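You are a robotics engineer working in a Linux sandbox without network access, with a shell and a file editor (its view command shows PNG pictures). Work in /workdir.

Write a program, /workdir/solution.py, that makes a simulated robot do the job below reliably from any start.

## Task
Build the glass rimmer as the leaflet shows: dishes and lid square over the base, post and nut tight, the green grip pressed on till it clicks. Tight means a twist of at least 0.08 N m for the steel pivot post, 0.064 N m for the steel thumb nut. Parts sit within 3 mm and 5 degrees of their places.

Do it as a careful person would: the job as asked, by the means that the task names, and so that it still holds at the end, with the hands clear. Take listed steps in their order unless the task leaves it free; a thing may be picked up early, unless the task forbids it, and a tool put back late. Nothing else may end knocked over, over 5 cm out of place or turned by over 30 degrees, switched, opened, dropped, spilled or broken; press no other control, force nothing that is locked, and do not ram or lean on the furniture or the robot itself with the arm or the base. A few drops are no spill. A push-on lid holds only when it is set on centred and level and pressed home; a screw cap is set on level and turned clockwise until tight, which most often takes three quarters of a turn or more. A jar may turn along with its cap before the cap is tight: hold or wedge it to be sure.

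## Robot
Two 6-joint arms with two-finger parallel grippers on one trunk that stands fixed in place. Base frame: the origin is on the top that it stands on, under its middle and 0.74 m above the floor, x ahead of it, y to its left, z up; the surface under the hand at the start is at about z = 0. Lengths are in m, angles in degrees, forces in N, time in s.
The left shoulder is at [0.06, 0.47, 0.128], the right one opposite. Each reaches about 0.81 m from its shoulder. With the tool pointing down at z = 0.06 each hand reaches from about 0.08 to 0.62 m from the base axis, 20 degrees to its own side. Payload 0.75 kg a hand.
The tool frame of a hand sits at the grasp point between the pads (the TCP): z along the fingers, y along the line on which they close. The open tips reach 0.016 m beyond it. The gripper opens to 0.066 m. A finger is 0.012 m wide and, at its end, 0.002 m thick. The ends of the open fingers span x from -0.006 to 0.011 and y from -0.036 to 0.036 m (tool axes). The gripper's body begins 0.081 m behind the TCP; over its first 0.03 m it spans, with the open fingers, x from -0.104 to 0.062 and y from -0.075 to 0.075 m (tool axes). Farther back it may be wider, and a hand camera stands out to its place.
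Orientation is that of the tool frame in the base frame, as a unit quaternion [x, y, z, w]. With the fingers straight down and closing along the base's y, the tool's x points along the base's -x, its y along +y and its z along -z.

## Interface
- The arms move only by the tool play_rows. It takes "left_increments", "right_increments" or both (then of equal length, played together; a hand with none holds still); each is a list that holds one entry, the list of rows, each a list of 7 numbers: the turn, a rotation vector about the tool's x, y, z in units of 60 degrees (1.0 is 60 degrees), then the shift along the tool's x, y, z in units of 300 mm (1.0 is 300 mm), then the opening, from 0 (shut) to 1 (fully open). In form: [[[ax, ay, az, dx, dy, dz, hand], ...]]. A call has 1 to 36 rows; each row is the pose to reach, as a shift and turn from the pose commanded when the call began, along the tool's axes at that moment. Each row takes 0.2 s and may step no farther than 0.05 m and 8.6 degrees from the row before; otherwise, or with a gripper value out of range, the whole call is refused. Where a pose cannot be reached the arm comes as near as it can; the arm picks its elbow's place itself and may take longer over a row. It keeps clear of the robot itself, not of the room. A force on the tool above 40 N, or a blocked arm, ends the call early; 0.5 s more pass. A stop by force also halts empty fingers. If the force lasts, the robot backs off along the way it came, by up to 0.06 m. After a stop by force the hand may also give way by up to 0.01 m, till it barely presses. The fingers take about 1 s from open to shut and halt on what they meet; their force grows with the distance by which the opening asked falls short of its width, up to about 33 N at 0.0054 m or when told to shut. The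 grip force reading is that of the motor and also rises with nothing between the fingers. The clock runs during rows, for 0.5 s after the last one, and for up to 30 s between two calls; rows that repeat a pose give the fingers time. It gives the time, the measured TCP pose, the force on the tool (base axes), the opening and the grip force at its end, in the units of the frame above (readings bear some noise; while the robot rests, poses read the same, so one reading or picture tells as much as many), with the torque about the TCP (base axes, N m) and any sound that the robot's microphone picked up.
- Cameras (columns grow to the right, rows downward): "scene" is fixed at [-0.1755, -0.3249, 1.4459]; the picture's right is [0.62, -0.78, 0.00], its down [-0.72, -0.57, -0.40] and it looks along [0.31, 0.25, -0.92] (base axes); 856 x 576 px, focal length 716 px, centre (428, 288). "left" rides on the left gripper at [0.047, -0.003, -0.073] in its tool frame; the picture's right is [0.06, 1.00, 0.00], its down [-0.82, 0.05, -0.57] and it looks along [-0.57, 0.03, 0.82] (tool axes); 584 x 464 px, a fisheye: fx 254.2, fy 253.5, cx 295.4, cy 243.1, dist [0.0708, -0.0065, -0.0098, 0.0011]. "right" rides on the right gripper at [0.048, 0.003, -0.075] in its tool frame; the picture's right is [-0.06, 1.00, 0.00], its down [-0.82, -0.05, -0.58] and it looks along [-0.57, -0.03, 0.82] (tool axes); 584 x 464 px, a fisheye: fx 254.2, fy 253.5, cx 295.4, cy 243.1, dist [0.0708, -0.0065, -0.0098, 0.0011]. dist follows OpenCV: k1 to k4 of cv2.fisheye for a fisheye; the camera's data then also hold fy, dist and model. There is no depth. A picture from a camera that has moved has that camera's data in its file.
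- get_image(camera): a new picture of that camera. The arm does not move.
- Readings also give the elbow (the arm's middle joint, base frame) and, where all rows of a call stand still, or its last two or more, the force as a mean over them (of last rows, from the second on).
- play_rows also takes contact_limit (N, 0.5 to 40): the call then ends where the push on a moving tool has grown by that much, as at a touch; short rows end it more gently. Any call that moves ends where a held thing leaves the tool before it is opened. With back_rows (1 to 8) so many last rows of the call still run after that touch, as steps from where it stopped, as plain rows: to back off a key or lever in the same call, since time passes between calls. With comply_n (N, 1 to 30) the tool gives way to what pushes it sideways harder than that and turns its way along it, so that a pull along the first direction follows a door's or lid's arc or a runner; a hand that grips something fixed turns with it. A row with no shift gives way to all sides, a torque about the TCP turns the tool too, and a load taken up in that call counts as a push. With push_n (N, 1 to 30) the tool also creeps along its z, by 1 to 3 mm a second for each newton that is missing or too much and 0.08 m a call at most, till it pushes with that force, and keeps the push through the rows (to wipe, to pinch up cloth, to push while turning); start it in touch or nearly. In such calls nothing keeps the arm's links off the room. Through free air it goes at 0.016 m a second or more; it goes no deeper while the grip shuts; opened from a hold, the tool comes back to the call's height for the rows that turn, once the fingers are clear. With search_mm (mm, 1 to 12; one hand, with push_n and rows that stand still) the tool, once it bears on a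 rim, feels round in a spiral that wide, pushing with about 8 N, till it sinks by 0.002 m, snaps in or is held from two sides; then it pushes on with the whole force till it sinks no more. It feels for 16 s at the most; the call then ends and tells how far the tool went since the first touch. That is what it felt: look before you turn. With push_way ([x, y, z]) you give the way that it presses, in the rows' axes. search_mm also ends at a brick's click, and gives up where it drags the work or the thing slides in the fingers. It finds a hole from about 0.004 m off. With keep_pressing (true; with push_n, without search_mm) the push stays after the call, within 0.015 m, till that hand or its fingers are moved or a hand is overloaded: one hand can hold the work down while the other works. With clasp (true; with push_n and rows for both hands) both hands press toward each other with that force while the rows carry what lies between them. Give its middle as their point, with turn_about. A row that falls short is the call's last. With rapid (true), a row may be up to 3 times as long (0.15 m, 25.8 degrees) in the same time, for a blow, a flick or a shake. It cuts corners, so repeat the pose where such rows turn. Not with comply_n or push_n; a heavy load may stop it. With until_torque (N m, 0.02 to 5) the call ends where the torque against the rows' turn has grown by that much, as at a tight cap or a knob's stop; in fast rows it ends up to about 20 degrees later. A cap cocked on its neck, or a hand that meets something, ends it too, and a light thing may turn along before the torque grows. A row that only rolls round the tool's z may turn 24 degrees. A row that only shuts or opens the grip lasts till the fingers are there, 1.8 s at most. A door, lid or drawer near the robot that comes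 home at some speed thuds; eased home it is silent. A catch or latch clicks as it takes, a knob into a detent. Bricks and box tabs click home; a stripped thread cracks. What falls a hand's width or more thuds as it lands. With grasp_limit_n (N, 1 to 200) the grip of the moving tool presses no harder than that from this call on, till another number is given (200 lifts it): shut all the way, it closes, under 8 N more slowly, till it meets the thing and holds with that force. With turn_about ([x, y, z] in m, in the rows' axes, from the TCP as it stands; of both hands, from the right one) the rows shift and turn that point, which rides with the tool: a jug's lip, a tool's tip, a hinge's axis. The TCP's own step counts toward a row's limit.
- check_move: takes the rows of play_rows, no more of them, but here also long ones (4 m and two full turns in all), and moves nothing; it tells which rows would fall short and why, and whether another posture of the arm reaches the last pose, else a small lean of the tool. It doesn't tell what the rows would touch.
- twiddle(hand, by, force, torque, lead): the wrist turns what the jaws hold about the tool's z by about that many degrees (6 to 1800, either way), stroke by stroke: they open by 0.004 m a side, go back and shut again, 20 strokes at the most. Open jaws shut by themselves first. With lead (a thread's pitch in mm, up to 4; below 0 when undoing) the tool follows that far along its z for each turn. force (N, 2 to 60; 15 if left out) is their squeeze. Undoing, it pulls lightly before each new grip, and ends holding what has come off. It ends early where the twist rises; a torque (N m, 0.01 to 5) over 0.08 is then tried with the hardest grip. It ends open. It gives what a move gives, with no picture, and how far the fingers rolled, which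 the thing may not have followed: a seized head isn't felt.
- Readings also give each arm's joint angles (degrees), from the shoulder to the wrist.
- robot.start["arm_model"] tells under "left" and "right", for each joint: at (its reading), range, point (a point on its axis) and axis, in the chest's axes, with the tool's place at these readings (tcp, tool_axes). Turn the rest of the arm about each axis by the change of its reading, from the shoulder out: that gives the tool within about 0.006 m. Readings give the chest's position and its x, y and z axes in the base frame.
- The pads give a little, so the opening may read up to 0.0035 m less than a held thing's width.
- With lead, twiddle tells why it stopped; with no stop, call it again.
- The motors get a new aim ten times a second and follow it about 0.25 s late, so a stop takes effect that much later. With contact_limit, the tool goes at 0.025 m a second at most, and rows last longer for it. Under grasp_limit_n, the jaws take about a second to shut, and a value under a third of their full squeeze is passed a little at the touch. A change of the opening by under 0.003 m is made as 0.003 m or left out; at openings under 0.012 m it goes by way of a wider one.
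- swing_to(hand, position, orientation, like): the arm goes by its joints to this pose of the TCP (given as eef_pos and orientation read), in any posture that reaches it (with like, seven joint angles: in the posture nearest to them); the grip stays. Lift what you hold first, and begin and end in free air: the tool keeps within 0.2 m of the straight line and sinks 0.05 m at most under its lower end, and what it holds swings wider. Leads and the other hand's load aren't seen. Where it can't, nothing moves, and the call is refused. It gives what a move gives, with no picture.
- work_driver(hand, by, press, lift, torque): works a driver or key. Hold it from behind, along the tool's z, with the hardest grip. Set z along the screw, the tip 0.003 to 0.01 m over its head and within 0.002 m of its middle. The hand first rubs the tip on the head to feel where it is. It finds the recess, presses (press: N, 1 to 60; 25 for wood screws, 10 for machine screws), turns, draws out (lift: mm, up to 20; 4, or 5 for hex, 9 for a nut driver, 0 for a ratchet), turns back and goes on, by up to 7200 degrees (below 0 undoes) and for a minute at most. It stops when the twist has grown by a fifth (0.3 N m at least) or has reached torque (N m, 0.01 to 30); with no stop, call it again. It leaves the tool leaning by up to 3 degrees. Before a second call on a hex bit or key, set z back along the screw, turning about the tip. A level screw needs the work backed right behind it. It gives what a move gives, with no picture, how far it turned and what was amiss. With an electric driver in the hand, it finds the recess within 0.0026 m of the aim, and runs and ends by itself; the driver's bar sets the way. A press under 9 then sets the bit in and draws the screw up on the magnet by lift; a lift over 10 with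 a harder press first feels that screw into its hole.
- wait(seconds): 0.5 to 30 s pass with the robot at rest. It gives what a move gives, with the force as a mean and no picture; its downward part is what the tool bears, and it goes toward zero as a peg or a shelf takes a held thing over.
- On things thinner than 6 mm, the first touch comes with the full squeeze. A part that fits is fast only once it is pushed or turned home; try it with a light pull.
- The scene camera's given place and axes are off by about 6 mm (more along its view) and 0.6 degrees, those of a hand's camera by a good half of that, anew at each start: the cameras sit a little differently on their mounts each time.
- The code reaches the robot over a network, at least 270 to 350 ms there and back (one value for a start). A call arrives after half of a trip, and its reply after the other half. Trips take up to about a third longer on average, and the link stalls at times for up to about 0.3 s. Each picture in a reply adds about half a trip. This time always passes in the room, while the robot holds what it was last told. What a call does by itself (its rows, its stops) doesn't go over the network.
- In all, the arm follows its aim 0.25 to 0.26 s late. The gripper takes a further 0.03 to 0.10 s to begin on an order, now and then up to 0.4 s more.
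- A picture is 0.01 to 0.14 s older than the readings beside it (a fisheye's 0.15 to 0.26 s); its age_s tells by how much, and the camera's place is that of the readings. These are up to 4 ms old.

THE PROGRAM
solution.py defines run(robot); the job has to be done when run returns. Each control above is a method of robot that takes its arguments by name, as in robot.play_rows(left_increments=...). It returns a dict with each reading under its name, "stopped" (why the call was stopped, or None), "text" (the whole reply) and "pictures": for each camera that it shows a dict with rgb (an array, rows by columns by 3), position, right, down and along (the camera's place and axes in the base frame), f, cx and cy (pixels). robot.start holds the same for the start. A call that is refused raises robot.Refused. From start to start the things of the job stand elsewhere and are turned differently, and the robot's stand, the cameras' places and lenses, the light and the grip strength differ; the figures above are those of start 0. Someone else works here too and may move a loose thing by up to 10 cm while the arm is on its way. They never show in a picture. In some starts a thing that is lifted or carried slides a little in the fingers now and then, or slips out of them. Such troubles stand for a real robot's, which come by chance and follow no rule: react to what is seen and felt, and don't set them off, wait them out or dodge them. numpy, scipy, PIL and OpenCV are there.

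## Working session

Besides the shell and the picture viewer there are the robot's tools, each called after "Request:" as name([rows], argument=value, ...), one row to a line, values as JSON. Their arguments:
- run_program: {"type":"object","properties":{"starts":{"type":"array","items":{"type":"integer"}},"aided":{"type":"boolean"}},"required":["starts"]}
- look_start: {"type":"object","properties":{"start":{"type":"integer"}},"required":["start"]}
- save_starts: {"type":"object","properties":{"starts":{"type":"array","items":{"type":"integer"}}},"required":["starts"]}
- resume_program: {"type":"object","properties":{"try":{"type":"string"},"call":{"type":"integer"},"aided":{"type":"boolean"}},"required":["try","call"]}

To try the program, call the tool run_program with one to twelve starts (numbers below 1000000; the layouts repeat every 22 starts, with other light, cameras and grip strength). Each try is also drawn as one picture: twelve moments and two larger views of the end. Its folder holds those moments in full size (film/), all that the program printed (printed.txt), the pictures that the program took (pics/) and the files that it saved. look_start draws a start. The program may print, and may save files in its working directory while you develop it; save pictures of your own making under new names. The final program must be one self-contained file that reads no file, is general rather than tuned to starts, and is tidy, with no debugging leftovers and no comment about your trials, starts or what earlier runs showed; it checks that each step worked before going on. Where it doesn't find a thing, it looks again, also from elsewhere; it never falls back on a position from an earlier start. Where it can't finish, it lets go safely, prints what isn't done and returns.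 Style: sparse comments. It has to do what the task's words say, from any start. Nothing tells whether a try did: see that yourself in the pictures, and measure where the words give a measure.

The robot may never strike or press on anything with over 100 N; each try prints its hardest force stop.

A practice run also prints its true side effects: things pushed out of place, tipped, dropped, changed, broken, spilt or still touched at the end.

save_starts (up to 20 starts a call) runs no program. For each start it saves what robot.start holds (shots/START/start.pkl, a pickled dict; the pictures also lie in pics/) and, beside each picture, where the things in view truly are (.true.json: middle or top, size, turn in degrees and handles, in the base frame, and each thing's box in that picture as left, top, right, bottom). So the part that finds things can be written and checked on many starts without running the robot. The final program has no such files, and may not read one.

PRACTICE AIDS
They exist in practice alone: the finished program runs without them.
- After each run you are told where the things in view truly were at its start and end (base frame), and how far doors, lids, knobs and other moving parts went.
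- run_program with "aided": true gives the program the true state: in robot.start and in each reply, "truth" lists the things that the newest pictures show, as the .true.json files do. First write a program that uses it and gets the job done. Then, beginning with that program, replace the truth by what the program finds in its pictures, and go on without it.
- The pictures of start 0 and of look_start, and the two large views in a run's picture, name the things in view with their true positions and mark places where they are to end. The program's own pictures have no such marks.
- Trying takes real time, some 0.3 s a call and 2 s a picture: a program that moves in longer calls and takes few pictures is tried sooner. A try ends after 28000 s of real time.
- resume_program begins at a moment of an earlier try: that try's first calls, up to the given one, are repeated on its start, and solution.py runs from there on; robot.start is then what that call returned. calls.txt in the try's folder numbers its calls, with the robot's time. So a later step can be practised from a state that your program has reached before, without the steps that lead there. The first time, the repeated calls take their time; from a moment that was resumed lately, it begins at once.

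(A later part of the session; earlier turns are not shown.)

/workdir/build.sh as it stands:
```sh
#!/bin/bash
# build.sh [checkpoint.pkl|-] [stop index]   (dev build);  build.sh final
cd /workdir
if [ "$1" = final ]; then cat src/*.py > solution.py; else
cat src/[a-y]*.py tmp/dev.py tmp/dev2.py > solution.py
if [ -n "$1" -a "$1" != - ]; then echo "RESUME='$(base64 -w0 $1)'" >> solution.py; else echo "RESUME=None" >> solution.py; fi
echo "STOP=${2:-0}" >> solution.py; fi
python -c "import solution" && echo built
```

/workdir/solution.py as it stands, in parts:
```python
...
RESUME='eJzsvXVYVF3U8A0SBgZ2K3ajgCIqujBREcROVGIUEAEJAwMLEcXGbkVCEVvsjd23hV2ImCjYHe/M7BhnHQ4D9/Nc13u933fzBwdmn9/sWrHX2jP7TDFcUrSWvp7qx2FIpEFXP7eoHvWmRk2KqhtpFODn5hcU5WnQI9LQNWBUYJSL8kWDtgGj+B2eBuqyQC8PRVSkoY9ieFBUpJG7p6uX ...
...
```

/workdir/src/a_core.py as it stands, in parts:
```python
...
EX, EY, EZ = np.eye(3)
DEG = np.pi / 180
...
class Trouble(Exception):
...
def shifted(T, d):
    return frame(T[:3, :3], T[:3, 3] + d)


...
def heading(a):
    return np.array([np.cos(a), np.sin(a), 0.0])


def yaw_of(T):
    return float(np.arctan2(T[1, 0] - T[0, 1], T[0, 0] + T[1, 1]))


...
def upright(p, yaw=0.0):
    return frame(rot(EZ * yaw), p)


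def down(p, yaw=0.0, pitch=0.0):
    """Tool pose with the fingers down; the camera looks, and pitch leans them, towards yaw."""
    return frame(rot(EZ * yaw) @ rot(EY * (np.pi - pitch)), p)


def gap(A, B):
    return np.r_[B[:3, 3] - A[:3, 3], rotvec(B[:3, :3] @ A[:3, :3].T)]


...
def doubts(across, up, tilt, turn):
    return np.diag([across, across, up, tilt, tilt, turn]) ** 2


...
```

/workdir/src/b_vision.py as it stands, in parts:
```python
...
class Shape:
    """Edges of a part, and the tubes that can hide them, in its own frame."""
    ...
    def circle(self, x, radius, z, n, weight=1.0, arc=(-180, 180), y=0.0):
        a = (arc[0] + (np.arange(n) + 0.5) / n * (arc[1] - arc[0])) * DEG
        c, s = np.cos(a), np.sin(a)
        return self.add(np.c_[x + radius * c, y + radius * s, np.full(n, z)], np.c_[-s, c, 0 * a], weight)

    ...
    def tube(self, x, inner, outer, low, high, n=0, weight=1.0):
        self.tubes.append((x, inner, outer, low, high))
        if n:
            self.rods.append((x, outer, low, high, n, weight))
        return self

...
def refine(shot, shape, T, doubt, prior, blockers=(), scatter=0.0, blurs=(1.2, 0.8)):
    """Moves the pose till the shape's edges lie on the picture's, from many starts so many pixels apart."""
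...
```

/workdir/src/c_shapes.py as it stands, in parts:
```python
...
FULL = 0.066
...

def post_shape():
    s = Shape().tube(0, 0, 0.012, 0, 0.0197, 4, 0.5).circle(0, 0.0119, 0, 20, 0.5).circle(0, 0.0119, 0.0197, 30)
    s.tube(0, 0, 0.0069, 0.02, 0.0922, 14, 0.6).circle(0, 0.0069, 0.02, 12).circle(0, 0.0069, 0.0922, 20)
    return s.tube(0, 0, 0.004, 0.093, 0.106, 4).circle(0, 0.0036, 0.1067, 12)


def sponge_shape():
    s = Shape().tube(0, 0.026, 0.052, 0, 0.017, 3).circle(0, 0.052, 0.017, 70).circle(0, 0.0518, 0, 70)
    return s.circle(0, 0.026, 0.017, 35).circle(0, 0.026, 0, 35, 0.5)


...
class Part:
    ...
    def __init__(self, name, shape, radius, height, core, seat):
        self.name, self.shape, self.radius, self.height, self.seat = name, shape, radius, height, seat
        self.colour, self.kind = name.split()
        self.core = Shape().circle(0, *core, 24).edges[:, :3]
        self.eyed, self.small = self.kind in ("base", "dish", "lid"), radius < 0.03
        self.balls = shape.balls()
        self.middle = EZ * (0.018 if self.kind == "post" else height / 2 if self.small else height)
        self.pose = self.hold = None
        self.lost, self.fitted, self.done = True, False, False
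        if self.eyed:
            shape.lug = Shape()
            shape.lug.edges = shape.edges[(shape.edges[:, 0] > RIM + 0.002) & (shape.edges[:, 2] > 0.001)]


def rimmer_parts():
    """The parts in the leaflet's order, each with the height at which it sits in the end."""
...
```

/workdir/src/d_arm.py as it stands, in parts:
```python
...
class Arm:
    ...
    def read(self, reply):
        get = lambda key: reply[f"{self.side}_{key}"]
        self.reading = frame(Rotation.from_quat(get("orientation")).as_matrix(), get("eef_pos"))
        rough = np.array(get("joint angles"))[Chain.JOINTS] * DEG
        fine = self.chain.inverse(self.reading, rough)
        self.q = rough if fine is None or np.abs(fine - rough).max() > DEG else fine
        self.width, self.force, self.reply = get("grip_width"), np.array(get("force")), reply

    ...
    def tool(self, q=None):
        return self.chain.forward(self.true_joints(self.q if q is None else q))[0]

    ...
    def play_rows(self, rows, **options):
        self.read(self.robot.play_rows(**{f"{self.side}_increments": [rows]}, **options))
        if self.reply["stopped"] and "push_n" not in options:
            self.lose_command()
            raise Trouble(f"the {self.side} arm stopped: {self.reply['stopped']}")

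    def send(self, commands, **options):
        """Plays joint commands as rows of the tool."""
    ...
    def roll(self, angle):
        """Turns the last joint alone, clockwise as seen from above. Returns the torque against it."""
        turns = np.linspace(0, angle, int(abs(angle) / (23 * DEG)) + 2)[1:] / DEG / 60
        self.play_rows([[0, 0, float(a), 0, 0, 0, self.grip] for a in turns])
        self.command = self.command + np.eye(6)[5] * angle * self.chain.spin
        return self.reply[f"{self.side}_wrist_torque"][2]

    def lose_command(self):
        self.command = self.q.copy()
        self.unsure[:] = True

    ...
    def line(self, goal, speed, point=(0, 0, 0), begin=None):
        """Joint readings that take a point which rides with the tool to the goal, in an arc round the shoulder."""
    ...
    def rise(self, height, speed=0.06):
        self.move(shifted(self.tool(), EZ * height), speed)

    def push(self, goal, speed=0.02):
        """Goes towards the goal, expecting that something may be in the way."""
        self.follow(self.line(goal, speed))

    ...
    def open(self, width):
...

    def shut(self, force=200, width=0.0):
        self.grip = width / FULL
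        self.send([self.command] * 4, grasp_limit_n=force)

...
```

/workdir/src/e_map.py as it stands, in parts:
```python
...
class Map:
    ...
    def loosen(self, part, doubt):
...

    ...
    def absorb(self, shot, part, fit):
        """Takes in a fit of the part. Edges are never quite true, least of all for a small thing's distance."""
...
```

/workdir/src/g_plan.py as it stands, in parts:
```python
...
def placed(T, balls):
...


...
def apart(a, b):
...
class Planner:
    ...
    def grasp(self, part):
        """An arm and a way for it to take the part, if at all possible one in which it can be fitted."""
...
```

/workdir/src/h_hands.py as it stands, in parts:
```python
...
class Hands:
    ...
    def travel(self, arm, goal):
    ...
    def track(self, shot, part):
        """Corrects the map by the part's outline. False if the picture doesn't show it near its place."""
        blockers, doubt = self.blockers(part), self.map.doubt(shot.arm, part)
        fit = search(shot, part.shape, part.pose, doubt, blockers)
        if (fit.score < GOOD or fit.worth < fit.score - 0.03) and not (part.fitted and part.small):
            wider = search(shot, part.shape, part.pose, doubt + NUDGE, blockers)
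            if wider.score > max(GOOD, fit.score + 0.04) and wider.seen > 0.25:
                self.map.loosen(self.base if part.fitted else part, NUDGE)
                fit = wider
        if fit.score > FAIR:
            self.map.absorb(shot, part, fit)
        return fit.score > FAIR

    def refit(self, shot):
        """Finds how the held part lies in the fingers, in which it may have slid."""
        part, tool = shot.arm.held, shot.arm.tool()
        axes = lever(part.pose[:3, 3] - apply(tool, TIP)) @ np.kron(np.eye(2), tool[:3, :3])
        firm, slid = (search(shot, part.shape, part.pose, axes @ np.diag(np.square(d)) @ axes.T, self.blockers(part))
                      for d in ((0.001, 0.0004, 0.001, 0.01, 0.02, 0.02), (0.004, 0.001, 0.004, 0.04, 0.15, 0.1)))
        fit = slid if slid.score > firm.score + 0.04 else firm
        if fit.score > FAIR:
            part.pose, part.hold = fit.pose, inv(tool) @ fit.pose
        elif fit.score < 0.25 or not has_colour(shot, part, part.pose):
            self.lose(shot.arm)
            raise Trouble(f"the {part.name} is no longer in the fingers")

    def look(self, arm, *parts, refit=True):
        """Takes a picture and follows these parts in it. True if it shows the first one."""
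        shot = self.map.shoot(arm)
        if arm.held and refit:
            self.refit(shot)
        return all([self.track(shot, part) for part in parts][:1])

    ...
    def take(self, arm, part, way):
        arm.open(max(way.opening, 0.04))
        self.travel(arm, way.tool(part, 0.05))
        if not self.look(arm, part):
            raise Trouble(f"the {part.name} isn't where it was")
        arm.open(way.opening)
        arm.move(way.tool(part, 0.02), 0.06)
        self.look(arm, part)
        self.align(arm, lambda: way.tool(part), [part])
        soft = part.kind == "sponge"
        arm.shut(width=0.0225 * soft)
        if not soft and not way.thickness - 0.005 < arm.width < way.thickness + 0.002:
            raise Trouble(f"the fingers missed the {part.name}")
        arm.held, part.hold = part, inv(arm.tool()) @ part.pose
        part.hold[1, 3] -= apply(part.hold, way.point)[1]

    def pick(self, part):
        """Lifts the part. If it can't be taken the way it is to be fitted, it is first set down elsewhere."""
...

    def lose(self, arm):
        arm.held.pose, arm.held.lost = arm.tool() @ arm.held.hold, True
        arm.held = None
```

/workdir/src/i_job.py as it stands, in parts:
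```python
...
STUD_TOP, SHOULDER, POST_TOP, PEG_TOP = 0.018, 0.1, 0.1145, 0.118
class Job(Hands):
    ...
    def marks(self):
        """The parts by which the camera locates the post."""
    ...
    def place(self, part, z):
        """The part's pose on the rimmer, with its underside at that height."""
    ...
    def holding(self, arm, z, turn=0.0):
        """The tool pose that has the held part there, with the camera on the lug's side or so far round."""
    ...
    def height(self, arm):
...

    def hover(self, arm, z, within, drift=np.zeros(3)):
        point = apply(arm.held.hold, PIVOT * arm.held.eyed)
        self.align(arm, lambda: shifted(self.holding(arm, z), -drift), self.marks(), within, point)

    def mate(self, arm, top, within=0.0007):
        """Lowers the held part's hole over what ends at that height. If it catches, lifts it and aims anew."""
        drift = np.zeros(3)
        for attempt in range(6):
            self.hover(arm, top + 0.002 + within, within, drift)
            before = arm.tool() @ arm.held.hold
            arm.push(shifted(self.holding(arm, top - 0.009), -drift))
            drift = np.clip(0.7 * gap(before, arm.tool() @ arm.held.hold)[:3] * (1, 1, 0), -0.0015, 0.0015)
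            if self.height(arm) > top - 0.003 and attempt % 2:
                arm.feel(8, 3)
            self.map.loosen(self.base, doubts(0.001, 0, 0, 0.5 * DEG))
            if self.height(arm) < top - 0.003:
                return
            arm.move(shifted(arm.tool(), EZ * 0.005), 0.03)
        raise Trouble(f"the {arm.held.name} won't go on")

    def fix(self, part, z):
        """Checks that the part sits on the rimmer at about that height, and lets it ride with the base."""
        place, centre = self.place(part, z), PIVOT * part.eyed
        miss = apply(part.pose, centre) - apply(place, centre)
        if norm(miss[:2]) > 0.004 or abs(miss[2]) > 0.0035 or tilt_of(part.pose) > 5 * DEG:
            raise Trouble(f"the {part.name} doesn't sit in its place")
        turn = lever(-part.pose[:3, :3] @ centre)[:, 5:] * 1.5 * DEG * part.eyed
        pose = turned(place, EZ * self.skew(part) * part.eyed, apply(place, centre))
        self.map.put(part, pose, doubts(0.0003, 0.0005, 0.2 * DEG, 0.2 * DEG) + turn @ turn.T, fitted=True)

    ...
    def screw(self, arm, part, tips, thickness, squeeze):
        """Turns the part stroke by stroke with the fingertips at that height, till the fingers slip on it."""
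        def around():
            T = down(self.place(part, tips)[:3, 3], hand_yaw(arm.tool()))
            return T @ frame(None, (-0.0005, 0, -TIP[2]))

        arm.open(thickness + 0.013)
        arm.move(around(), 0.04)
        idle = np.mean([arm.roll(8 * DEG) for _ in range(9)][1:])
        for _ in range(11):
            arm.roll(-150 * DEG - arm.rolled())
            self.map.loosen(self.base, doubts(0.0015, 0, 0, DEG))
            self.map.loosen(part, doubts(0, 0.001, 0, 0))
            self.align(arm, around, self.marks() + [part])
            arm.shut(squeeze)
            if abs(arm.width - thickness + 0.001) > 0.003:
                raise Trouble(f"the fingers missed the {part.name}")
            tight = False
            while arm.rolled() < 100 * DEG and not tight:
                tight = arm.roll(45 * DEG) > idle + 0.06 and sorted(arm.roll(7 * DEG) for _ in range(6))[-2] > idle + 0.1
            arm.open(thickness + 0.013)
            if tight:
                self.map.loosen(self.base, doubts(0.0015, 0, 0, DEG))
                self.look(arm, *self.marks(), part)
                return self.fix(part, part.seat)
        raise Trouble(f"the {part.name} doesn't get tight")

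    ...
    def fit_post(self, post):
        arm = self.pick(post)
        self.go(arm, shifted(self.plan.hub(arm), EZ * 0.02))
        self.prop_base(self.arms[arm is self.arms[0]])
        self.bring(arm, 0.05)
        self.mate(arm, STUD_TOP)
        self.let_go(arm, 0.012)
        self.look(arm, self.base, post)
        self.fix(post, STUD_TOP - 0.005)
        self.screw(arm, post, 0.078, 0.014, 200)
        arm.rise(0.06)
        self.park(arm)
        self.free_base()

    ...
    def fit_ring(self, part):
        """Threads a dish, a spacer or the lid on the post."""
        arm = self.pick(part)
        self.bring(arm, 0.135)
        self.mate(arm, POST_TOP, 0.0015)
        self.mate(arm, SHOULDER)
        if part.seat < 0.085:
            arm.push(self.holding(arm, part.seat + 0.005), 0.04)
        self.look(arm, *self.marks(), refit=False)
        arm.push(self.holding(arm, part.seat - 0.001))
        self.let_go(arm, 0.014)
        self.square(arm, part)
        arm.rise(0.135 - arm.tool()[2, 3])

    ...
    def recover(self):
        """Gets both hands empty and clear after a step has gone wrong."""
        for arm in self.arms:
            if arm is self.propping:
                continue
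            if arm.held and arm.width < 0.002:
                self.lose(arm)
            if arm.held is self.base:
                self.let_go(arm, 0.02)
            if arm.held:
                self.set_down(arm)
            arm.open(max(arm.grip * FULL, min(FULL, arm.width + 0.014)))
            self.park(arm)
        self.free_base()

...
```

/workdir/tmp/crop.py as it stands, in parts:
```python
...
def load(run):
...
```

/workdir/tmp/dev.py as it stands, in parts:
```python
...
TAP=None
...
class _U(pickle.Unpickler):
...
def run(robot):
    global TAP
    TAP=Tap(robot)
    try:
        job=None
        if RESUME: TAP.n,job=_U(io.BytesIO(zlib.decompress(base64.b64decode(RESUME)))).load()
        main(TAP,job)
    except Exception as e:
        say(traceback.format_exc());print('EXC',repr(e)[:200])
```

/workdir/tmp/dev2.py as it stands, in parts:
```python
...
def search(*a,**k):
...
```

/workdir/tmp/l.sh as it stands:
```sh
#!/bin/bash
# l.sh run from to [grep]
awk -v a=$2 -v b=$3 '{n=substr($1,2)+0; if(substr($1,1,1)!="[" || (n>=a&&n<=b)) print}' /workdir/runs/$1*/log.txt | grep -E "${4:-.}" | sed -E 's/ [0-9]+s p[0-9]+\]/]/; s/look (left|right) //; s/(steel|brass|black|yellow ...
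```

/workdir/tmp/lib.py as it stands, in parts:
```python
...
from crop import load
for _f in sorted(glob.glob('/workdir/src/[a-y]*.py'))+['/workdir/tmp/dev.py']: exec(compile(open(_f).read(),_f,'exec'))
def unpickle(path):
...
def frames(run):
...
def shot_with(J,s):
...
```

View /workdir/tmp/a.png

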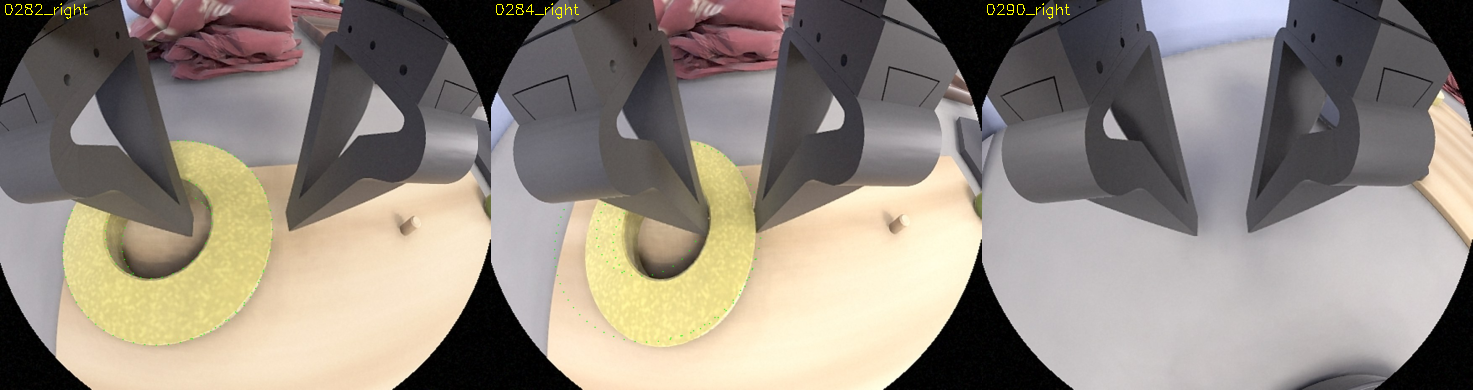

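```bash
cd /workdir && grep -n -i -A22 "def sponge" tmp/job*.py | head -60; grep -i -E "sponge" runs/019*/log.txt runs/018*/log.txt | cut -c1-220 | head -30; grep -l swing_to tmp/*.py runs/*/calls.txt | head
```

```text
runs/019_start12/log.txt:[134 275s p4]  look right yellow sponge 0.76 0.99 innov [-4.6 -3.3  0.8]mm [-0.7 -0.1 -0.1]deg now [ 445.  -458.2    9.5] yaw 44.0 z [-0.  0.] TRUE [ 447. -457.    9.] yaw 44.0 tilt 0
runs/019_start12/log.txt:[136 279s p5]  look right yellow sponge 0.67 0.80 innov [ 0.5  1.2 -0.3]mm [-0.6 -0.1  0.1]deg now [ 445.1 -457.1    9.2] yaw 44.0 z [-0.   0.1] TRUE [ 447. -457.    9.] yaw 44.0 tilt 0
runs/019_start12/log.txt:[147 292s p7]  look right yellow sponge 0.63 0.73 innov [ 0.2  0.  -0.2]mm [-0.6 -0.1  0. ]deg now [ 445.1 -456.9    9. ] yaw 44.0 z [-0.1  0.2] TRUE [ 447. -457.    9.] yaw 44.0 tilt 0
runs/019_start12/log.txt:[149 297s p8]  held yellow sponge 0.35 0.60 change [ 0.3 -0.7 -3.7]mm [-1.  -0.5 -0.2]deg now [ 445.  -458.5   13.4] yaw 44.4 z [-0.6 -0.6] TRUE [ 449. -456.    9.] yaw 44.0 tilt 0
runs/019_start12/log.txt:[153 301s p11]  held yellow sponge 0.19 0.60 change [0.3 0.1 3.8]mm [ 0.3  1.7 -0.1]deg now [ 445.5 -457.8   42.5] yaw 44.4 z [2.2 0.8] TRUE [ 451. -456.   46.] yaw 46.0 tilt 1
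runs/019_start12/log.txt:[157 314s p12]  held yellow sponge 0.26 0.60 change [3.9 1.1 2.9]mm [ 0.3 -1.3  0. ]deg now [272.2   2.5  50.5] yaw 44.2 z [-1.6  0.5] TRUE [280.   0.  52.] yaw 46.0 tilt 1
runs/019_start12/log.txt:[167 328s p13]  held yellow sponge 0.48 0.66 change [6.3 0.9 9.8]mm [-0.9 -3.7 -0.9]deg now [271.4   3.2  20.1] yaw 45.2 z [-3.8 -1.5] TRUE [281.   0.  28.] yaw 46.0 tilt 0
runs/019_start12/log.txt:[174 335s p15]  held yellow sponge 0.40 0.67 change [ 2.7  0.7 -2.4]mm [ 0.7 -3.8  1.5]deg now [274.7   1.4  12.6] yaw 43.7 z [-3.5  0.9] TRUE [285.  -1.  20.] yaw 40.0 tilt 12
runs/019_start12/log.txt:[178 344s p16]  look right yellow sponge 0.69 0.92 innov [ 8.  -0.2 14.1]mm [-0.5 -3.9  0.1]deg now [284.3   1.6  15.5] yaw -0.0 z [-0.9  0.1] TRUE [286.  -1.  18.] yaw 42.0 tilt 12
runs/019_start12/log.txt:[178 344s p16] == checkpoint sponge
```

```bash
cd /workdir && cat > tmp/t3.py <<'E'
exec(open('/workdir/tmp/lib.py').read())
np.set_printoptions(precision=2)
J=unpickle('runs/027_start12/ck_sponge_267.pkl')
data=[]
for run,ns in (('027',[96,102,104,106,108,118,169,189,204,242,264]),('026',[110,125,166,182,226,325])):
    st,F=frames(run)
    for n in ns:
        s=F[n];shot=shot_with(J,s);x=[t for t in s['truth'] if 'post' in t['name']][0]
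        T=upright(np.array(x['centre'])-EZ*.0535)
        f=search(shot,J.post.shape,T,doubts(.005,.003,1.5*DEG,DEG));data.append((run,n,shot,f.pose,T));print(run,n,round(f.score,2),(f.pose-T)[:3,3]*1e3)
def shape(p):
    rs,zs,rc,zc,rt,zt,rf,zf,ru,zu=np.array(p)/1e3
    s = Shape().tube(0, 0, 0.012, 0, zf, 4, 0.5).circle(0, 0.0119, 0, 20, 0.5).circle(0, rf, zf, 30)
    s.tube(0, 0, rs, 0.02, zs, 14, 0.6).circle(0, rs, 0.02, 12).circle(0, rs, zs, 20).circle(0,rc,zc,14,.6)
    return s.tube(0, 0, rt, 0.093, zt, 4).circle(0, rt, zt, 12,.6).circle(0,ru,zu,10,.6)
def ev(p,v=False):
    S=shape(p);fs=[]
    for run,n,shot,P,T in data:
        f=refine(shot,S,P,doubts(.005,.005,2*DEG,DEG),P,(),1.0);f=refine(shot,S,f.pose,doubts(.005,.005,2*DEG,DEG),P);fs.append(f)
    if v: print(np.array([(f.pose-d[4])[2,3]*1e3 for f,d in zip(fs,data)]))
    return np.mean([f.score for f in fs])
p=np.array([6.95,92.2,6.1,93,4,106.1,11.9,19.7,3.1,107]);best=ev(p,1);print(best)
for step in (.3,.15):
  for i in range(9):
    for d in (1,-1):
        while True:
            q=p.copy();q[i]+=d*step*(1 if i%2 else .5);e=ev(q)
            if e>best+2e-4: p,best=q,e
            else: break
  print(p,ev(p,1))
E
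time python tmp/t3.py
```

```text
027 96 0.65 [-4.07 -5.03  0.82]
027 102 0.66 [-4.56 -4.93  0.95]
027 104 0.61 [-4.13 -4.38  1.25]
027 106 0.66 [-3.27 -3.55  0.26]
027 108 0.67 [-4.2  -4.09  0.9 ]
027 118 0.65 [4.59 0.26 1.54]
027 169 0.62 [4.84 0.9  0.73]
027 189 0.64 [3.56 0.96 0.85]
027 204 0.64 [3.54 1.02 1.28]
027 242 0.66 [4.18 1.33 0.06]
027 264 0.71 [4.41 1.07 1.3 ]
026 110 0.64 [-4.71 -4.48  1.45]
026 125 0.65 [5.2  0.43 0.83]
026 166 0.66 [4.38 0.39 1.9 ]
026 182 0.65 [3.46 0.87 1.02]
026 226 0.64 [4.12 1.12 1.07]
026 325 0.72 [ 4.18 -0.13  0.8 ]
[0.74 0.92 1.21 0.5  1.03 1.71 0.75 0.35 1.39 0.02 1.35 1.66 1.15 2.   1.04 1.1  0.75]
0.6201410382715379
[1.59 1.43 1.72 0.76 1.31 2.23 1.22 1.3  1.72 0.56 1.76 1.81 1.65 2.25 1.4  1.53 1.22]
[  6.95  91.6    6.4   93.     4.   105.5   11.9   18.8    2.95 107.  ] 0.6462695093713002
[1.37 1.28 1.64 0.64 1.22 1.99 1.11 1.18 1.6  0.42 1.66 1.63 1.45 2.15 1.31 1.42 1.16]
[  6.95  91.6    6.4   93.15   4.   105.5   11.97  18.8    2.95 107.  ] 0.647808554016999
real	0m9.217s
user	0m8.972s
sys	0m0.463s
```

```bash
cd /workdir && grep -n -i "sponge" tmp/job*.py tmp/x*.py | cut -c1-260 | head; sed -n '/^\[147/,/^\[178/p' runs/019_start12/log.txt | cut -c1-200 | grep -v held; python - <<'E'
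import sys;sys.path.insert(0,'/workdir/tmp')
from crop import load
st,S=load('019')
for s in S:
    if 140<s['n']<180: print(s['n'],s['last']['right_eef_pos'],s['last']['right_grip_width'],s['last']['right_finger_force'],[(t['centre'],t['size']) for t in s['truth'] if 'sponge' in t['name']])
E
```

```text
tmp/job1.py:3:    if part.kind=='sponge': return P@down(heading(yaw-yaw_of(P)+np.pi/2)*.039+EZ*.008,yaw-yaw_of(P))@frame(None,-TIP)
tmp/x.py:47:    if part.kind=='sponge': return P@down(heading(yaw-yaw_of(P)+np.pi/2)*.039+EZ*.008,yaw-yaw_of(P))@frame(None,-TIP)
[147 292s p7]  look right yellow sponge 0.63 0.73 innov [ 0.2  0.  -0.2]mm [-0.6 -0.1  0. ]deg now [ 445.1 -456.9    9. ] yaw 44.0 z [-0.1  0.2] TRUE [ 447. -457.    9.] yaw 44.0 tilt 0
[148 297s p7] width 0.0235 4.9 hold [  3.1 -39.8  22.4] yaw 159.6 z [0.3 0.5]
[157 314s p12]  look right black base 0.59 0.36 innov [-0.7 -0.6 -0.6]mm [-0.  0.  1.]deg now [276.9   1.4  -0. ] yaw 175.5 z [ 0. -0.] TRUE [277.  -2.   0.] yaw 175.0 tilt 0
[166 328s p12]   go False [0.8 0.5 0.3]mm [ 0.6 -0.1  0.2]deg
[167 328s p13]  look right black base 0.58 0.24 innov [-0.1  0.1  1. ]mm [-0.3  0.3 -0. ]deg now [277.    1.5  -0. ] yaw 175.5 z [ 0. -0.] TRUE [277.  -2.   0.] yaw 175.0 tilt 0
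[172 335s p13]   go True [-0.5 -0.3  0.3]mm [-0.1  0.3  0.1]deg
[174 335s p15]  look right black base 0.70 0.52 innov [ 1.6  0.1 -0.6]mm [-0.1  0.   0.6]deg now [277.3   1.7  -0. ] yaw 175.7 z [ 0. -0.] TRUE [279.  -0.   0.] yaw 176.0 tilt 0
[178 344s p16]  look right black base 0.56 0.93 innov [0.4 0.2 0.9]mm [ 0.2 -0.2 -0.3]deg now [277.2   1.6  -0. ] yaw 175.7 z [ 0. -0.] TRUE [279.  -0.   0.] yaw 176.0 tilt 0
146 [0.451, -0.4157, 0.0312] 0.0452 0.0 [([0.447, -0.457, 0.018], [0.104, 0.104, 0.017])]
147 [0.451, -0.4157, 0.0312] 0.0452 0.0 [([0.447, -0.457, 0.018], [0.104, 0.104, 0.017])]
149 [0.4513, -0.4164, 0.032] 0.0235 4.9 [([0.449, -0.456, 0.018], [0.104, 0.104, 0.017])]
151 [0.452, -0.4171, 0.0668] 0.0192 5.0 [([0.45, -0.456, 0.053], [0.104, 0.104, 0.017])]
152 [0.452, -0.4171, 0.0668] 0.0192 5.0 [([0.451, -0.456, 0.054], [0.104, 0.104, 0.017])]
153 [0.452, -0.4171, 0.0668] 0.0192 5.0 [([0.451, -0.456, 0.054], [0.104, 0.104, 0.017])]
157 [0.2768, 0.0463, 0.0762] 0.018 4.6 [([0.28, 0.0, 0.061], [0.104, 0.104, 0.017])]
167 [0.2779, 0.0464, 0.0524] 0.017 5.9 [([0.281, 0.0, 0.037], [0.104, 0.104, 0.017])]
173 [0.2852, 0.045, 0.0406] 0.017 5.9 [([0.285, -0.001, 0.028], [0.104, 0.104, 0.017])]
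174 [0.2852, 0.045, 0.0406] 0.017 5.9 [([0.285, -0.001, 0.028], [0.104, 0.104, 0.017])]
178 [0.2771, 0.0009, 0.1484] 0.032 0.0 [([0.286, -0.001, 0.027], [0.104, 0.104, 0.017])]
```

```bash
cd /workdir && python - <<'E'
def sub(p,a,b,n=1):
    s=open(p).read();assert s.count(a)>=1,(p,a);open(p,'w').write(s.replace(a,b) if n==0 else s.replace(a,b,n))
open('tmp/sub.py','w').write('''def sub(p,a,b):
    p='/workdir/'+p;s=open(p).read();assert s.count(a)==1,(p,s.count(a),a);open(p,'w').write(s.replace(a,b))
def between(p,a,b,new):
    p='/workdir/'+p;s=open(p).read();i=s.index(a);j=s.index(b,i+1) if b else len(s);open(p,'w').write(s[:i]+new+s[j:])
''')
exec(open('tmp/sub.py').read())
between('src/c_shapes.py','def post_shape','def sponge_shape','''def post_shape():
    s = Shape().tube(0, 0, 0.012, 0, 0.019, 4, 0.5).circle(0, 0.0119, 0, 20, 0.5).circle(0, 0.012, 0.019, 30)
    s.tube(0, 0, 0.007, 0.02, 0.0917, 14, 0.6).circle(0, 0.007, 0.02, 12).circle(0, 0.007, 0.0917, 20)
    s.tube(0, 0, 0.004, 0.093, 0.1056, 4).circle(0, 0.004, 0.1056, 12, 0.6)
    return s.circle(0, 0.0063, 0.093, 14, 0.6).circle(0, 0.003, 0.107, 10, 0.6)


''')
sub('src/d_arm.py','''        self.lose_command()
        return any(line.startswith("heard") and ("snap" in line or "click" in line) for line in self.reply["text"].split("\\n"))
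''','''        heard = [line for line in self.reply["text"].split("\\n") if line.startswith("heard")]
        if not self.reply["stopped"]:
            pose = {key: self.reply[f"{self.side}_{name}"] for key, name in (("position", "eef_pos"), ("orientation", "orientation"))}
            self.read(self.robot.swing_to(hand=self.side, **pose, like=self.reply[f"{self.side}_joint angles"]))
        self.lose_command()
        return any("snap" in line or "click" in line for line in heard)
''')
sub('src/d_arm.py','''    def shut(self, force=200, width=0.0):
        self.grip = width / FULL
''','''    def shut(self, force=200):
        self.grip = 0.0
''')
sub('src/h_hands.py','''        soft = part.kind == "sponge"
        arm.shut(width=0.0225 * soft)
        if not soft and not way.thickness - 0.005 < arm.width < way.thickness + 0.002:
''','''        arm.shut(6 if part.soft else 200)
        if not way.thickness - (0.012 if part.soft else 0.005) < arm.width < way.thickness + 0.002:
''')
sub('src/h_hands.py','''        if arm.held and refit:
            self.refit(shot)
''','''        if arm.held and arm.width < 0.001:
            self.lose(arm)
        if arm.held and refit and not arm.held.soft:
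            self.refit(shot)
''')
sub('src/h_hands.py','''            self.lose(shot.arm)
            raise Trouble(f"the {part.name} is no longer in the fingers")
''','''            self.lose(shot.arm)
''')
between('src/h_hands.py','    def lose(self','','''    def lose(self, arm):
        part, arm.held = arm.held, None
        part.pose, part.lost = arm.tool() @ part.hold, True
        raise Trouble(f"the {part.name} is no longer in the fingers")
''')
sub('src/h_hands.py','''        self.map.absorb(shot, part, fit)

    def scan''','''        self.map.absorb(shot, part, fit)
        for other in self.parts:
            if other.small and not (other.lost or other.fitted or part.small):
                other.lost = apart(placed(other.pose, other.balls), placed(part.pose, part.balls)) < -0.015

    def scan''')
sub('src/c_shapes.py','''self.eyed, self.small = self.kind in ("base", "dish", "lid"), radius < 0.03''','''self.eyed, self.small, self.soft = self.kind in ("base", "dish", "lid"), radius < 0.03, self.kind == "sponge"''')
between('src/i_job.py','    def mate(','    def fix(','''    def mate(self, arm, top, within=0.0007, clear=0.0027):
        """Lowers the held part's hole over what ends at that height. If it catches, lifts it and aims anew."""
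        drift = np.zeros(3)
        for attempt in range(9):
            aside = drift + heading(attempt * 2.4) * 0.0006 * np.sqrt(max(0, attempt - 1))
            self.hover(arm, top + clear, within, aside)
            before = arm.tool() @ arm.held.hold
            arm.push(shifted(self.holding(arm, top - 0.009), -aside))
            drift = np.clip(0.7 * gap(before, arm.tool() @ arm.held.hold)[:3] * (1, 1, 0), -0.0015, 0.0015)
            self.map.loosen(self.base, doubts(0.001, 0, 0, 0.5 * DEG))
            if self.height(arm) < top - 0.002:
                return
            arm.rise(top + clear - self.height(arm), 0.03)
        raise Trouble(f"the {arm.held.name} won't go on")

''')
sub('src/i_job.py','''    def hover(self, arm, z, within, drift=np.zeros(3)):''','''    def hover(self, arm, z, within, aside=np.zeros(3)):''')
sub('src/i_job.py','''shifted(self.holding(arm, z), -drift), self.marks()''','''shifted(self.holding(arm, z), -aside), self.marks()''')
sub('src/i_job.py','''self.mate(arm, POST_TOP, 0.0015)''','''self.mate(arm, POST_TOP, 0.0015, 0.0035)''')
sub('src/i_job.py','''        arm = self.pick(post)
''','''        arm = self.plan.grasp(post)[0]
        arm.open(FULL)
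        self.travel(arm, down(self.place(post, 0.105)[:3, 3], yaw_of(self.base.pose) + np.pi))
        self.look(arm, self.base)
        arm = self.pick(post)
''')
sub('src/i_job.py','''self.mate(arm, STUD_TOP)''','''self.mate(arm, STUD_TOP, 0.001, 0.006)''')
sub('src/i_job.py','''for _ in range(9)][1:])''','''for _ in range(13)][1:])''')
sub('src/i_job.py','''sorted(arm.roll(7 * DEG) for _ in range(6))[-2] > idle + 0.1''','''np.mean([arm.roll(6 * DEG) for _ in range(9)]) > idle + 0.09''')
sub('src/i_job.py','''idle = np.mean([arm.roll(8 * DEG)''','''idle = np.mean([arm.roll(6 * DEG)''')
sub('src/i_job.py','''            if arm.held and arm.width < 0.002:
                self.lose(arm)
''','''            if arm.held and arm.width < 0.001:
                self.lose(arm)
''')
sub('tmp/dev.py',"        if RESUME: TAP.n,job=_U(io.BytesIO(zlib.decompress(base64.b64decode(RESUME)))).load()\n","""        if RESUME:
            TAP.n,job=_U(io.BytesIO(zlib.decompress(base64.b64decode(RESUME)))).load()
            for p,f in zip(job.parts,rimmer_parts()):
                for k,v in vars(f).items():
                    if k not in('pose','hold','lost','fitted','done'): setattr(p,k,v)
""")
E
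./build.sh runs/027_start12/ck_sponge_267.pkl 0
```

```text
built
```

Request:
resume_program(try="runs/027_start12", call=267, aided=true)

```text
start 12: the program ran to its end; ended at 1245 s after 309 calls; force stops 0; side effects: rim spacer0 on the floor; picture: runs/028_start12/film.png
truly, at the start (base frame, m): black rimmer base middle [0.247, 0.029, 0.013], turned 126.0 degrees; yellow sponge ring middle [0.448, -0.456, 0.018], turned 44.0 degrees; white salt dish middle [0.202, -0.287, 0.021], turned -45.0 degrees; brass spacer middle [0.395, 0.262, 0.015], turned -159.0 degrees; pink sugar dish middle [0.426, 0.385, 0.02], turned -90.0 degrees; brass spacer middle [0.485, 0.243, 0.015], turned 159.0 degrees; red spice dish middle [0.275, 0.357, 0.02], turned 101.0 degrees; brass spacer middle [0.33, 0.188, 0.015], turned 11.0 degrees; black rimmer lid middle [0.435, -0.225, 0.022], turned 165.0 degrees; steel pivot post middle [0.315, -0.447, 0.062], turned -179.0 degrees; steel thumb nut middle [0.397, 0.212, 0.018], turned 0.0 degrees; green lid grip middle [0.203, -0.444, 0.019], turned 152.0 degrees; left rimmer board middle [0.348, 0.328, 0.005], turned -90.0 degrees; right rimmer board middle [0.353, -0.351, 0.011], turned -89.0 degrees; rimmer leaflet middle [0.616, 0.383, 0.133], turned -90.0 degrees
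truly, at the end (base frame, m): black rimmer base middle [0.25, -0.006, 0.013], turned -176.0 degrees; yellow sponge ring middle [0.271, 0.0, 0.017], turned 137.0 degrees; white salt dish middle [0.239, 0.016, 0.078], turned -151.0 degrees; pink sugar dish middle [0.426, 0.385, 0.02], turned -90.0 degrees; brass spacer middle [0.485, 0.243, 0.015], turned 159.0 degrees; red spice dish middle [0.275, 0.357, 0.02], turned 101.0 degrees; brass spacer middle [0.33, 0.188, 0.015], turned 11.0 degrees; black rimmer lid middle [0.434, -0.226, 0.022], turned 164.0 degrees; steel pivot post middle [0.188, -0.011, 0.061], turned -137.0 degrees; steel thumb nut middle [0.397, 0.212, 0.018], turned 0.0 degrees; green lid grip middle [0.201, -0.443, 0.019], turned 152.0 degrees; left rimmer board middle [0.348, 0.328, 0.005], turned -90.0 degrees; right rimmer board middle [0.351, -0.351, 0.011], turned -89.0 degrees; rimmer leaflet middle [0.616, 0.383, 0.133], turned -90.0 degrees
brass spacer: the brass spacer doesn't sit in its place
brass spacer: the brass spacer doesn't sit in its place
brass spacer: the brass spacer is no longer in the fingers
brass spacer: the brass spacer is nowhere to be seen
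brass spacer: the brass spacer is nowhere to be seen
EXC Trouble("the brass spacer couldn't be fitted")
```

```bash
cd /workdir && W=175 tmp/l.sh 028 0 480 | grep -v -E "see (base|post) .*d \[-?0\.?[0-3]? -?0\.?[0-3]? -?0\.?[0-3]? ?\]" | head -120
```

```text
[267] == checkpoint sponge
[267] FIT sponge cpu 1
[267] INSPECT sponge
[272] NOTE sponge 0.72 [441 -464 10.] err [-5 -7 0.6]
[272] TAKE right sponge direct yaw -90 lean 1 [4 8 119 -5 51 99.]
[275] see sponge 0.71 s0.81 d [-0.2 0.5 0.3] err [-5.2 -6.5 0.9]
[277] see sponge 0.70 s0.76 d [0.2 0.5 -0.2] err [-5 -6 0.7]
[282] settle True 4 [-0.1 0.3 0.4][0.3 -0.1 0.1]
[283] see sponge 0.66 s0.73 d [0.1 0.1 0.1] err [-4.9 -5.9 0.8]
[284] width 0.0248 3.9
[291] see base 0.68 s0.33 d [-0.3 -1.4 0 ] err [3.2 0.1 0.1] yaw -0.6
[292] settle True 0 [0.4 0 0.6][-0.1 -0.3 -0.2]
[295] let go
[299] see sponge 0.83 s1.00 d [2 0 -0.] err [3.1 -0.3 1.8]
[303] settle True 0 [-0.3 -0.1 -0.5][-0.1 -0 -0.4]
[311] see sponge 0.84 s1.00 d [-0.3 -1.8 -0.2] err [3.4 -0.5 1.1]
[318] settle True 3 [0.5 0.5 -1.1][0.2 0 0.1]
[325] see sponge 0.80 s1.00 d [0.4 -0.9 -0.2] err [2.8 -1 0.9]
[325] FIX sponge [0.4 -0.3 2.9] TRUE [271 -4 8.] yaw 135.0 0 base [270 -4 0.] yaw -177.0 0
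[325] == checkpoint dish
[325] FIT white dish cpu 4
[325] INSPECT white dish
[328] NOTE white dish 0.77 [189 -272 10.] err [0.6 1.8 -0.2] yaw 0.5 8/8
[328] TAKE right white dish direct yaw 135 lean 8 [45 -13 145 -11 41 -80.]
[331] see white dish 0.69 s0.77 d [-0.5 -0.2 0.1] err [0 1.6 -0 ] yaw 0.3 8/8
[333] see white dish 0.70 s0.75 d [-0 -0.1 -0.3] err [0 1.6 -0.3] yaw 0.4 8/8
[334] settle True 0 [-0.9 -0.2 -0.3][0 0.2 -0.6]
[335] see white dish 0.69 s0.74 d [0 0.2 0.1] err [0 1.7 -0.3] yaw 0.4 8/8
[336] width 0.028 28.3
[337] held white dish 0.65/0.66 s0.52 d [-0.1 -0.7 -0 ][-0.2 -0.2 0.4]err [0.5 1.4 -0.3] yaw -0.0 8/8
[339] held white dish 0.61/0.61 s0.52 d [0 -0.1 -0.1][-0 -0 0.1]err [0.4 1.1 0.5] yaw -0.1 7/7
[343] held white dish 0.62/0.62 s0.52 d [-0.2 0.1 0.7][-0 0.1 -0.1]err [4.1 -0.7 2.4] yaw -0.6
[343] see base 0.67 s0.31 d [0.4 -0 0 ] err [3.2 0.1 0.1] yaw -0.6
[343] MATE white dish 0.1145
[349] settle True 5 [-0 0.1 0.6][0.4 0.1 -0.1]
[350] held white dish 0.64/0.64 s0.52 d [-0 -0 0.2][-0 0.1 0 ]err [3.5 -0 1.3] yaw -0.6
[351] push [0.8 -0.3 -0.1][-0 -0.2 -0.1][1.2 0.8 2.1] 105.4
[351] MATE white dish 0.1
[358] settle True 7 [0.4 0.4 -0.4][-0.1 -0.3 -0.1]
[359] held white dish 0.65/0.65 s0.49 d [0 0 0.3][0 0.2 -0 ]err [3.8 0.1 1.5] yaw -0.7
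[359] see post 0.71 s1.00 d [-0.5 -0.1 0 ] err [3 0.3 -0 ]
[360] push [0.1 0.5 0.4][0 -0 -0.1][0.9 1.1 3.2] 91.4
[361] push [-0.5 0.7 1.6][0.2 -0.1 -0.1][1.5 0.7 3.2] 32.6
[362] see base 0.55 s0.18 d [0.9 0.1 -0 ] err [3.5 0.2 0.1] yaw -0.6
[362] see post 0.60 s0.69 d [-0.5 0.2 0 ] err [3.4 0.9 -0 ]
[363] push [-0.5 0.4 1.7][-0.1 -0 0.1][-0.2 0.4 2.2] 26.7
[364] let go
[365] see white dish 0.71 s0.37 d [-0.2 0 -0.6] err [2.7 -0.2 0.1] yaw -0.5
[365] see post 0.55 s0.65 d [-0.5 0.1 0 ] err [3.5 1 0 ]
[365] FIX white dish [-0.7 0.2 0.5] skew 0.2 TRUE [270 -3 26.] yaw -177.0 0 base [270 -4 0.] yaw -177.0 0
[366] == checkpoint spacer
[366] FIT spacer cpu 7
[366] INSPECT spacer
[371] NOTE spacer 0.57 [397 263 10.] err [1.6 0.7 0.6]
[371] TAKE left spacer direct yaw 98 lean 0 [33 18 107 -3 55 130.]
[374] see spacer 0.61 s1.00 d [-0.4 0.4 0 ] err [1.1 1.1 0.6]
[376] see spacer 0.63 s1.00 d [-0.1 0.1 -0.4] err [1.1 1.2 0.3]
[378] settle True 1 [-0.6 -0.8 -0.5][-0.3 -0 -0.3]
[379] see spacer 0.63 s1.00 d [-0.1 -0 0.4] err [0.9 1.2 0.7]
[380] width 0.0243 28.1
[381] held spacer 0.66/0.68 s0.79 d [0 0 0.][0 1.6 -0 ]err [0.4 1.3 0.7] 2/0
[383] held spacer 0.70/0.70 s0.79 d [0 0 -0.][0.1 0.1 -0 ]err [-0.1 1.5 0.6] 2/1
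[386] held spacer 0.72/0.72 s0.79 d [-0 -0 0.1][-0 -0.1 0 ]err [4.4 -2.1 0.1] 1/3
[386] see white dish 0.68 s0.54 d [0.2 -0.5 0.1] err [3.5 -0.9 0.1] yaw -0.2
[386] MATE spacer 0.1145
[387] settle True 0 [-0.2 -0.6 0.5][-0 -0.2 -0.1]
[388] held spacer 0.71/0.71 s0.79 d [-0.1 -0 0.1][0.1 -0.1 -0 ]err [3.8 -1.8 -0.5] 0/2
[388] see white dish 0.73 s0.40 d [-0 -0.1 0.1] err [3.5 -0.9 0.1] yaw 0.0
[389] push [-0.9 -0.4 1 ][-0 -0.1 0.1][-0.1 -3.2 3.4] 106.5
[389] MATE spacer 0.1
[392] settle True 3 [-0.3 0.4 -0.5][0.2 0.2 0.2]
[393] held spacer 0.73/0.73 s0.70 d [0.1 0 -0.1][0 0.2 -0 ]err [3.4 -0.9 -0.6] 0/2
[393] see white dish 0.71 s0.36 d [-0.4 0 0 ] err [3.2 -0.8 -0 ] yaw 0.2
[394] push [0.9 -0.3 1.1][0.1 -0.2 0.4][0.4 -2.1 3.7] 92.1
[395] push [-0.1 -1 2 ][-0.1 -0 0.1][0.8 -1.4 3.4] 43.0
[396] see white dish 0.71 s0.21 d [-0.3 0.2 0.1] err [3 0.2 0.1] yaw 0.4
[396] see base 0.50 s0.19 d [0.4 -0.1 -0 ] err [3.5 -0.6 0.1] yaw -0.1
[397] push [0 -0.7 1 ][0 0.1 0.4][-0.2 -1.7 3.1] 36.0
[398] let go
[399] see spacer 0.57 s0.68 d [-3.4 0.5 -1.1] err [0.5 -1.2 -1 ]
[399] see white dish 0.72 s0.17 d [0.1 -0.1 -0 ] err [5.3 -1.1 0.2] yaw 0.6
[399] see base 0.52 s0.18 d [0.6 0 -0 ] err [6.1 -0.8 0.1] yaw -0.0
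[399] see post 0.49 s0.88 d [-0.4 -0.2 -0 ] err [6.1 -1.4 -0.1]
[399] FIX spacer [-5.5 0.2 -1 ] TRUE [188 -8 36.] yaw 107.0 0 base [270 -4 0.] yaw -177.0 0
[399] TROUBLE Trouble("the spacer doesn't sit in its place") ['build', 'fit', 'fit_ring', 'square', 'fix']
[403] == checkpoint spacer
[403] FIT spacer cpu 10
[403] INSPECT spacer
[410] NOTE spacer 0.63 [192 -7 38.] err [3.9 0.8 1.9]
[410] TAKE right spacer direct yaw -161 lean 0 [77 30 81 -4 69 -118.]
[415] see spacer 0.58 s0.56 d [0.1 0.1 -0.2] err [4 0.9 1.7]
[417] see spacer 0.61 s0.52 d [-0.2 0.2 -0.2] err [3.8 1.1 1.5]
[418] settle True 0 [-0.3 -0.1 -0.8][-0.1 0.2 -0 ]
[419] see spacer 0.59 s0.44 d [-0.5 0.1 -0.5] err [3.3 1.2 1 ]
[420] width 0.025 28.2
[421] held spacer 0.64/0.00 s0.00 d [-0.1 -0.2 0.1][-0.1 -0.2 0 ]err [2.3 1 0.9]
[423] held spacer 0.61/0.56 s0.54 d [0.2 -0.1 0.2][-0.1 0.4 0 ]err [3.5 1.4 0.9]
[428] held spacer 0.74/0.75 s0.80 d [0 0.2 -0.2][-0 0.9 -0 ]err [4.7 -0.4 1.3]
[428] see white dish 0.75 s0.45 d [-0.6 -0.1 0.1] err [4.9 -1.3 0.2] yaw 0.2
[428] MATE spacer 0.1145
[429] settle True 0 [0.5 -0.6 -0.9][-0.2 0.2 0.1]
[430] held spacer 0.71/0.71 s0.80 d [0.2 -0 -0.2][-0 0.5 0 ]err [5.7 -0.4 1.3]
[430] see white dish 0.73 s0.39 d [-0.1 0.1 0 ] err [4.8 -1.2 0.3] yaw -0.1
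[431] push [0.5 0.7 1.3][-0 -0.1 -0.2][1 0.7 2.6] 106.8
[431] MATE spacer 0.1
[436] settle True 5 [-0.5 -0.2 0.2][-0.2 -0.1 0 ]
[437] held spacer 0.74/0.74 s0.71 d [0.2 -0 -0.1][-0 0.5 0 ]err [4.8 1.2 1 ] 0/2
[437] see white dish 0.75 s0.37 d [-0.1 0.7 0 ] err [4.7 -0.5 0.3] yaw -0.2
[438] settle True 1 [-0.4 -0.2 0.1][0.1 0.3 0.1]
[439] held spacer 0.73/0.74 s0.71 d [0 0 -0.][0.1 0.1 -0 ]err [4.9 -0.6 -0.2] 0/2
[439] see white dish 0.73 s0.36 d [-0.1 -0.2 0 ] err [4.6 -0.6 0.3] yaw -0.3
[440] push [-0.1 -0.3 0.8][-0.2 0.1 -0.1][-0.1 -3.2 1.6] 91.8
[441] push [-0.5 1.1 1.2][0 -0.3 -0.2][-0.3 0.7 4 ] 42.2
[442] see white dish 0.73 s0.22 d [-0.4 0.5 0 ] err [4.2 -0.2 0.3] yaw -0.3
[443] push [-0 0.6 1.8][-0 -0.3 -0.2][0.3 0.6 4.7] 36.8
[444] let go
[445] see spacer 0.60 s0.73 d [-3.6 -0.2 -0.3] err [1.3 0 0.4]
[445] see white dish 0.76 s0.17 d [0.2 -0.1 0 ] err [6 -0.3 0.3] yaw -0.2
[445] FIX spacer [-5.3 0.6 0.4] TRUE [188 -7 36.] yaw -90.0 0 base [270 -4 0.] yaw -177.0 0
[445] TROUBLE Trouble("the spacer doesn't sit in its place") ['build', 'fit', 'fit_ring', 'square', 'fix']
```

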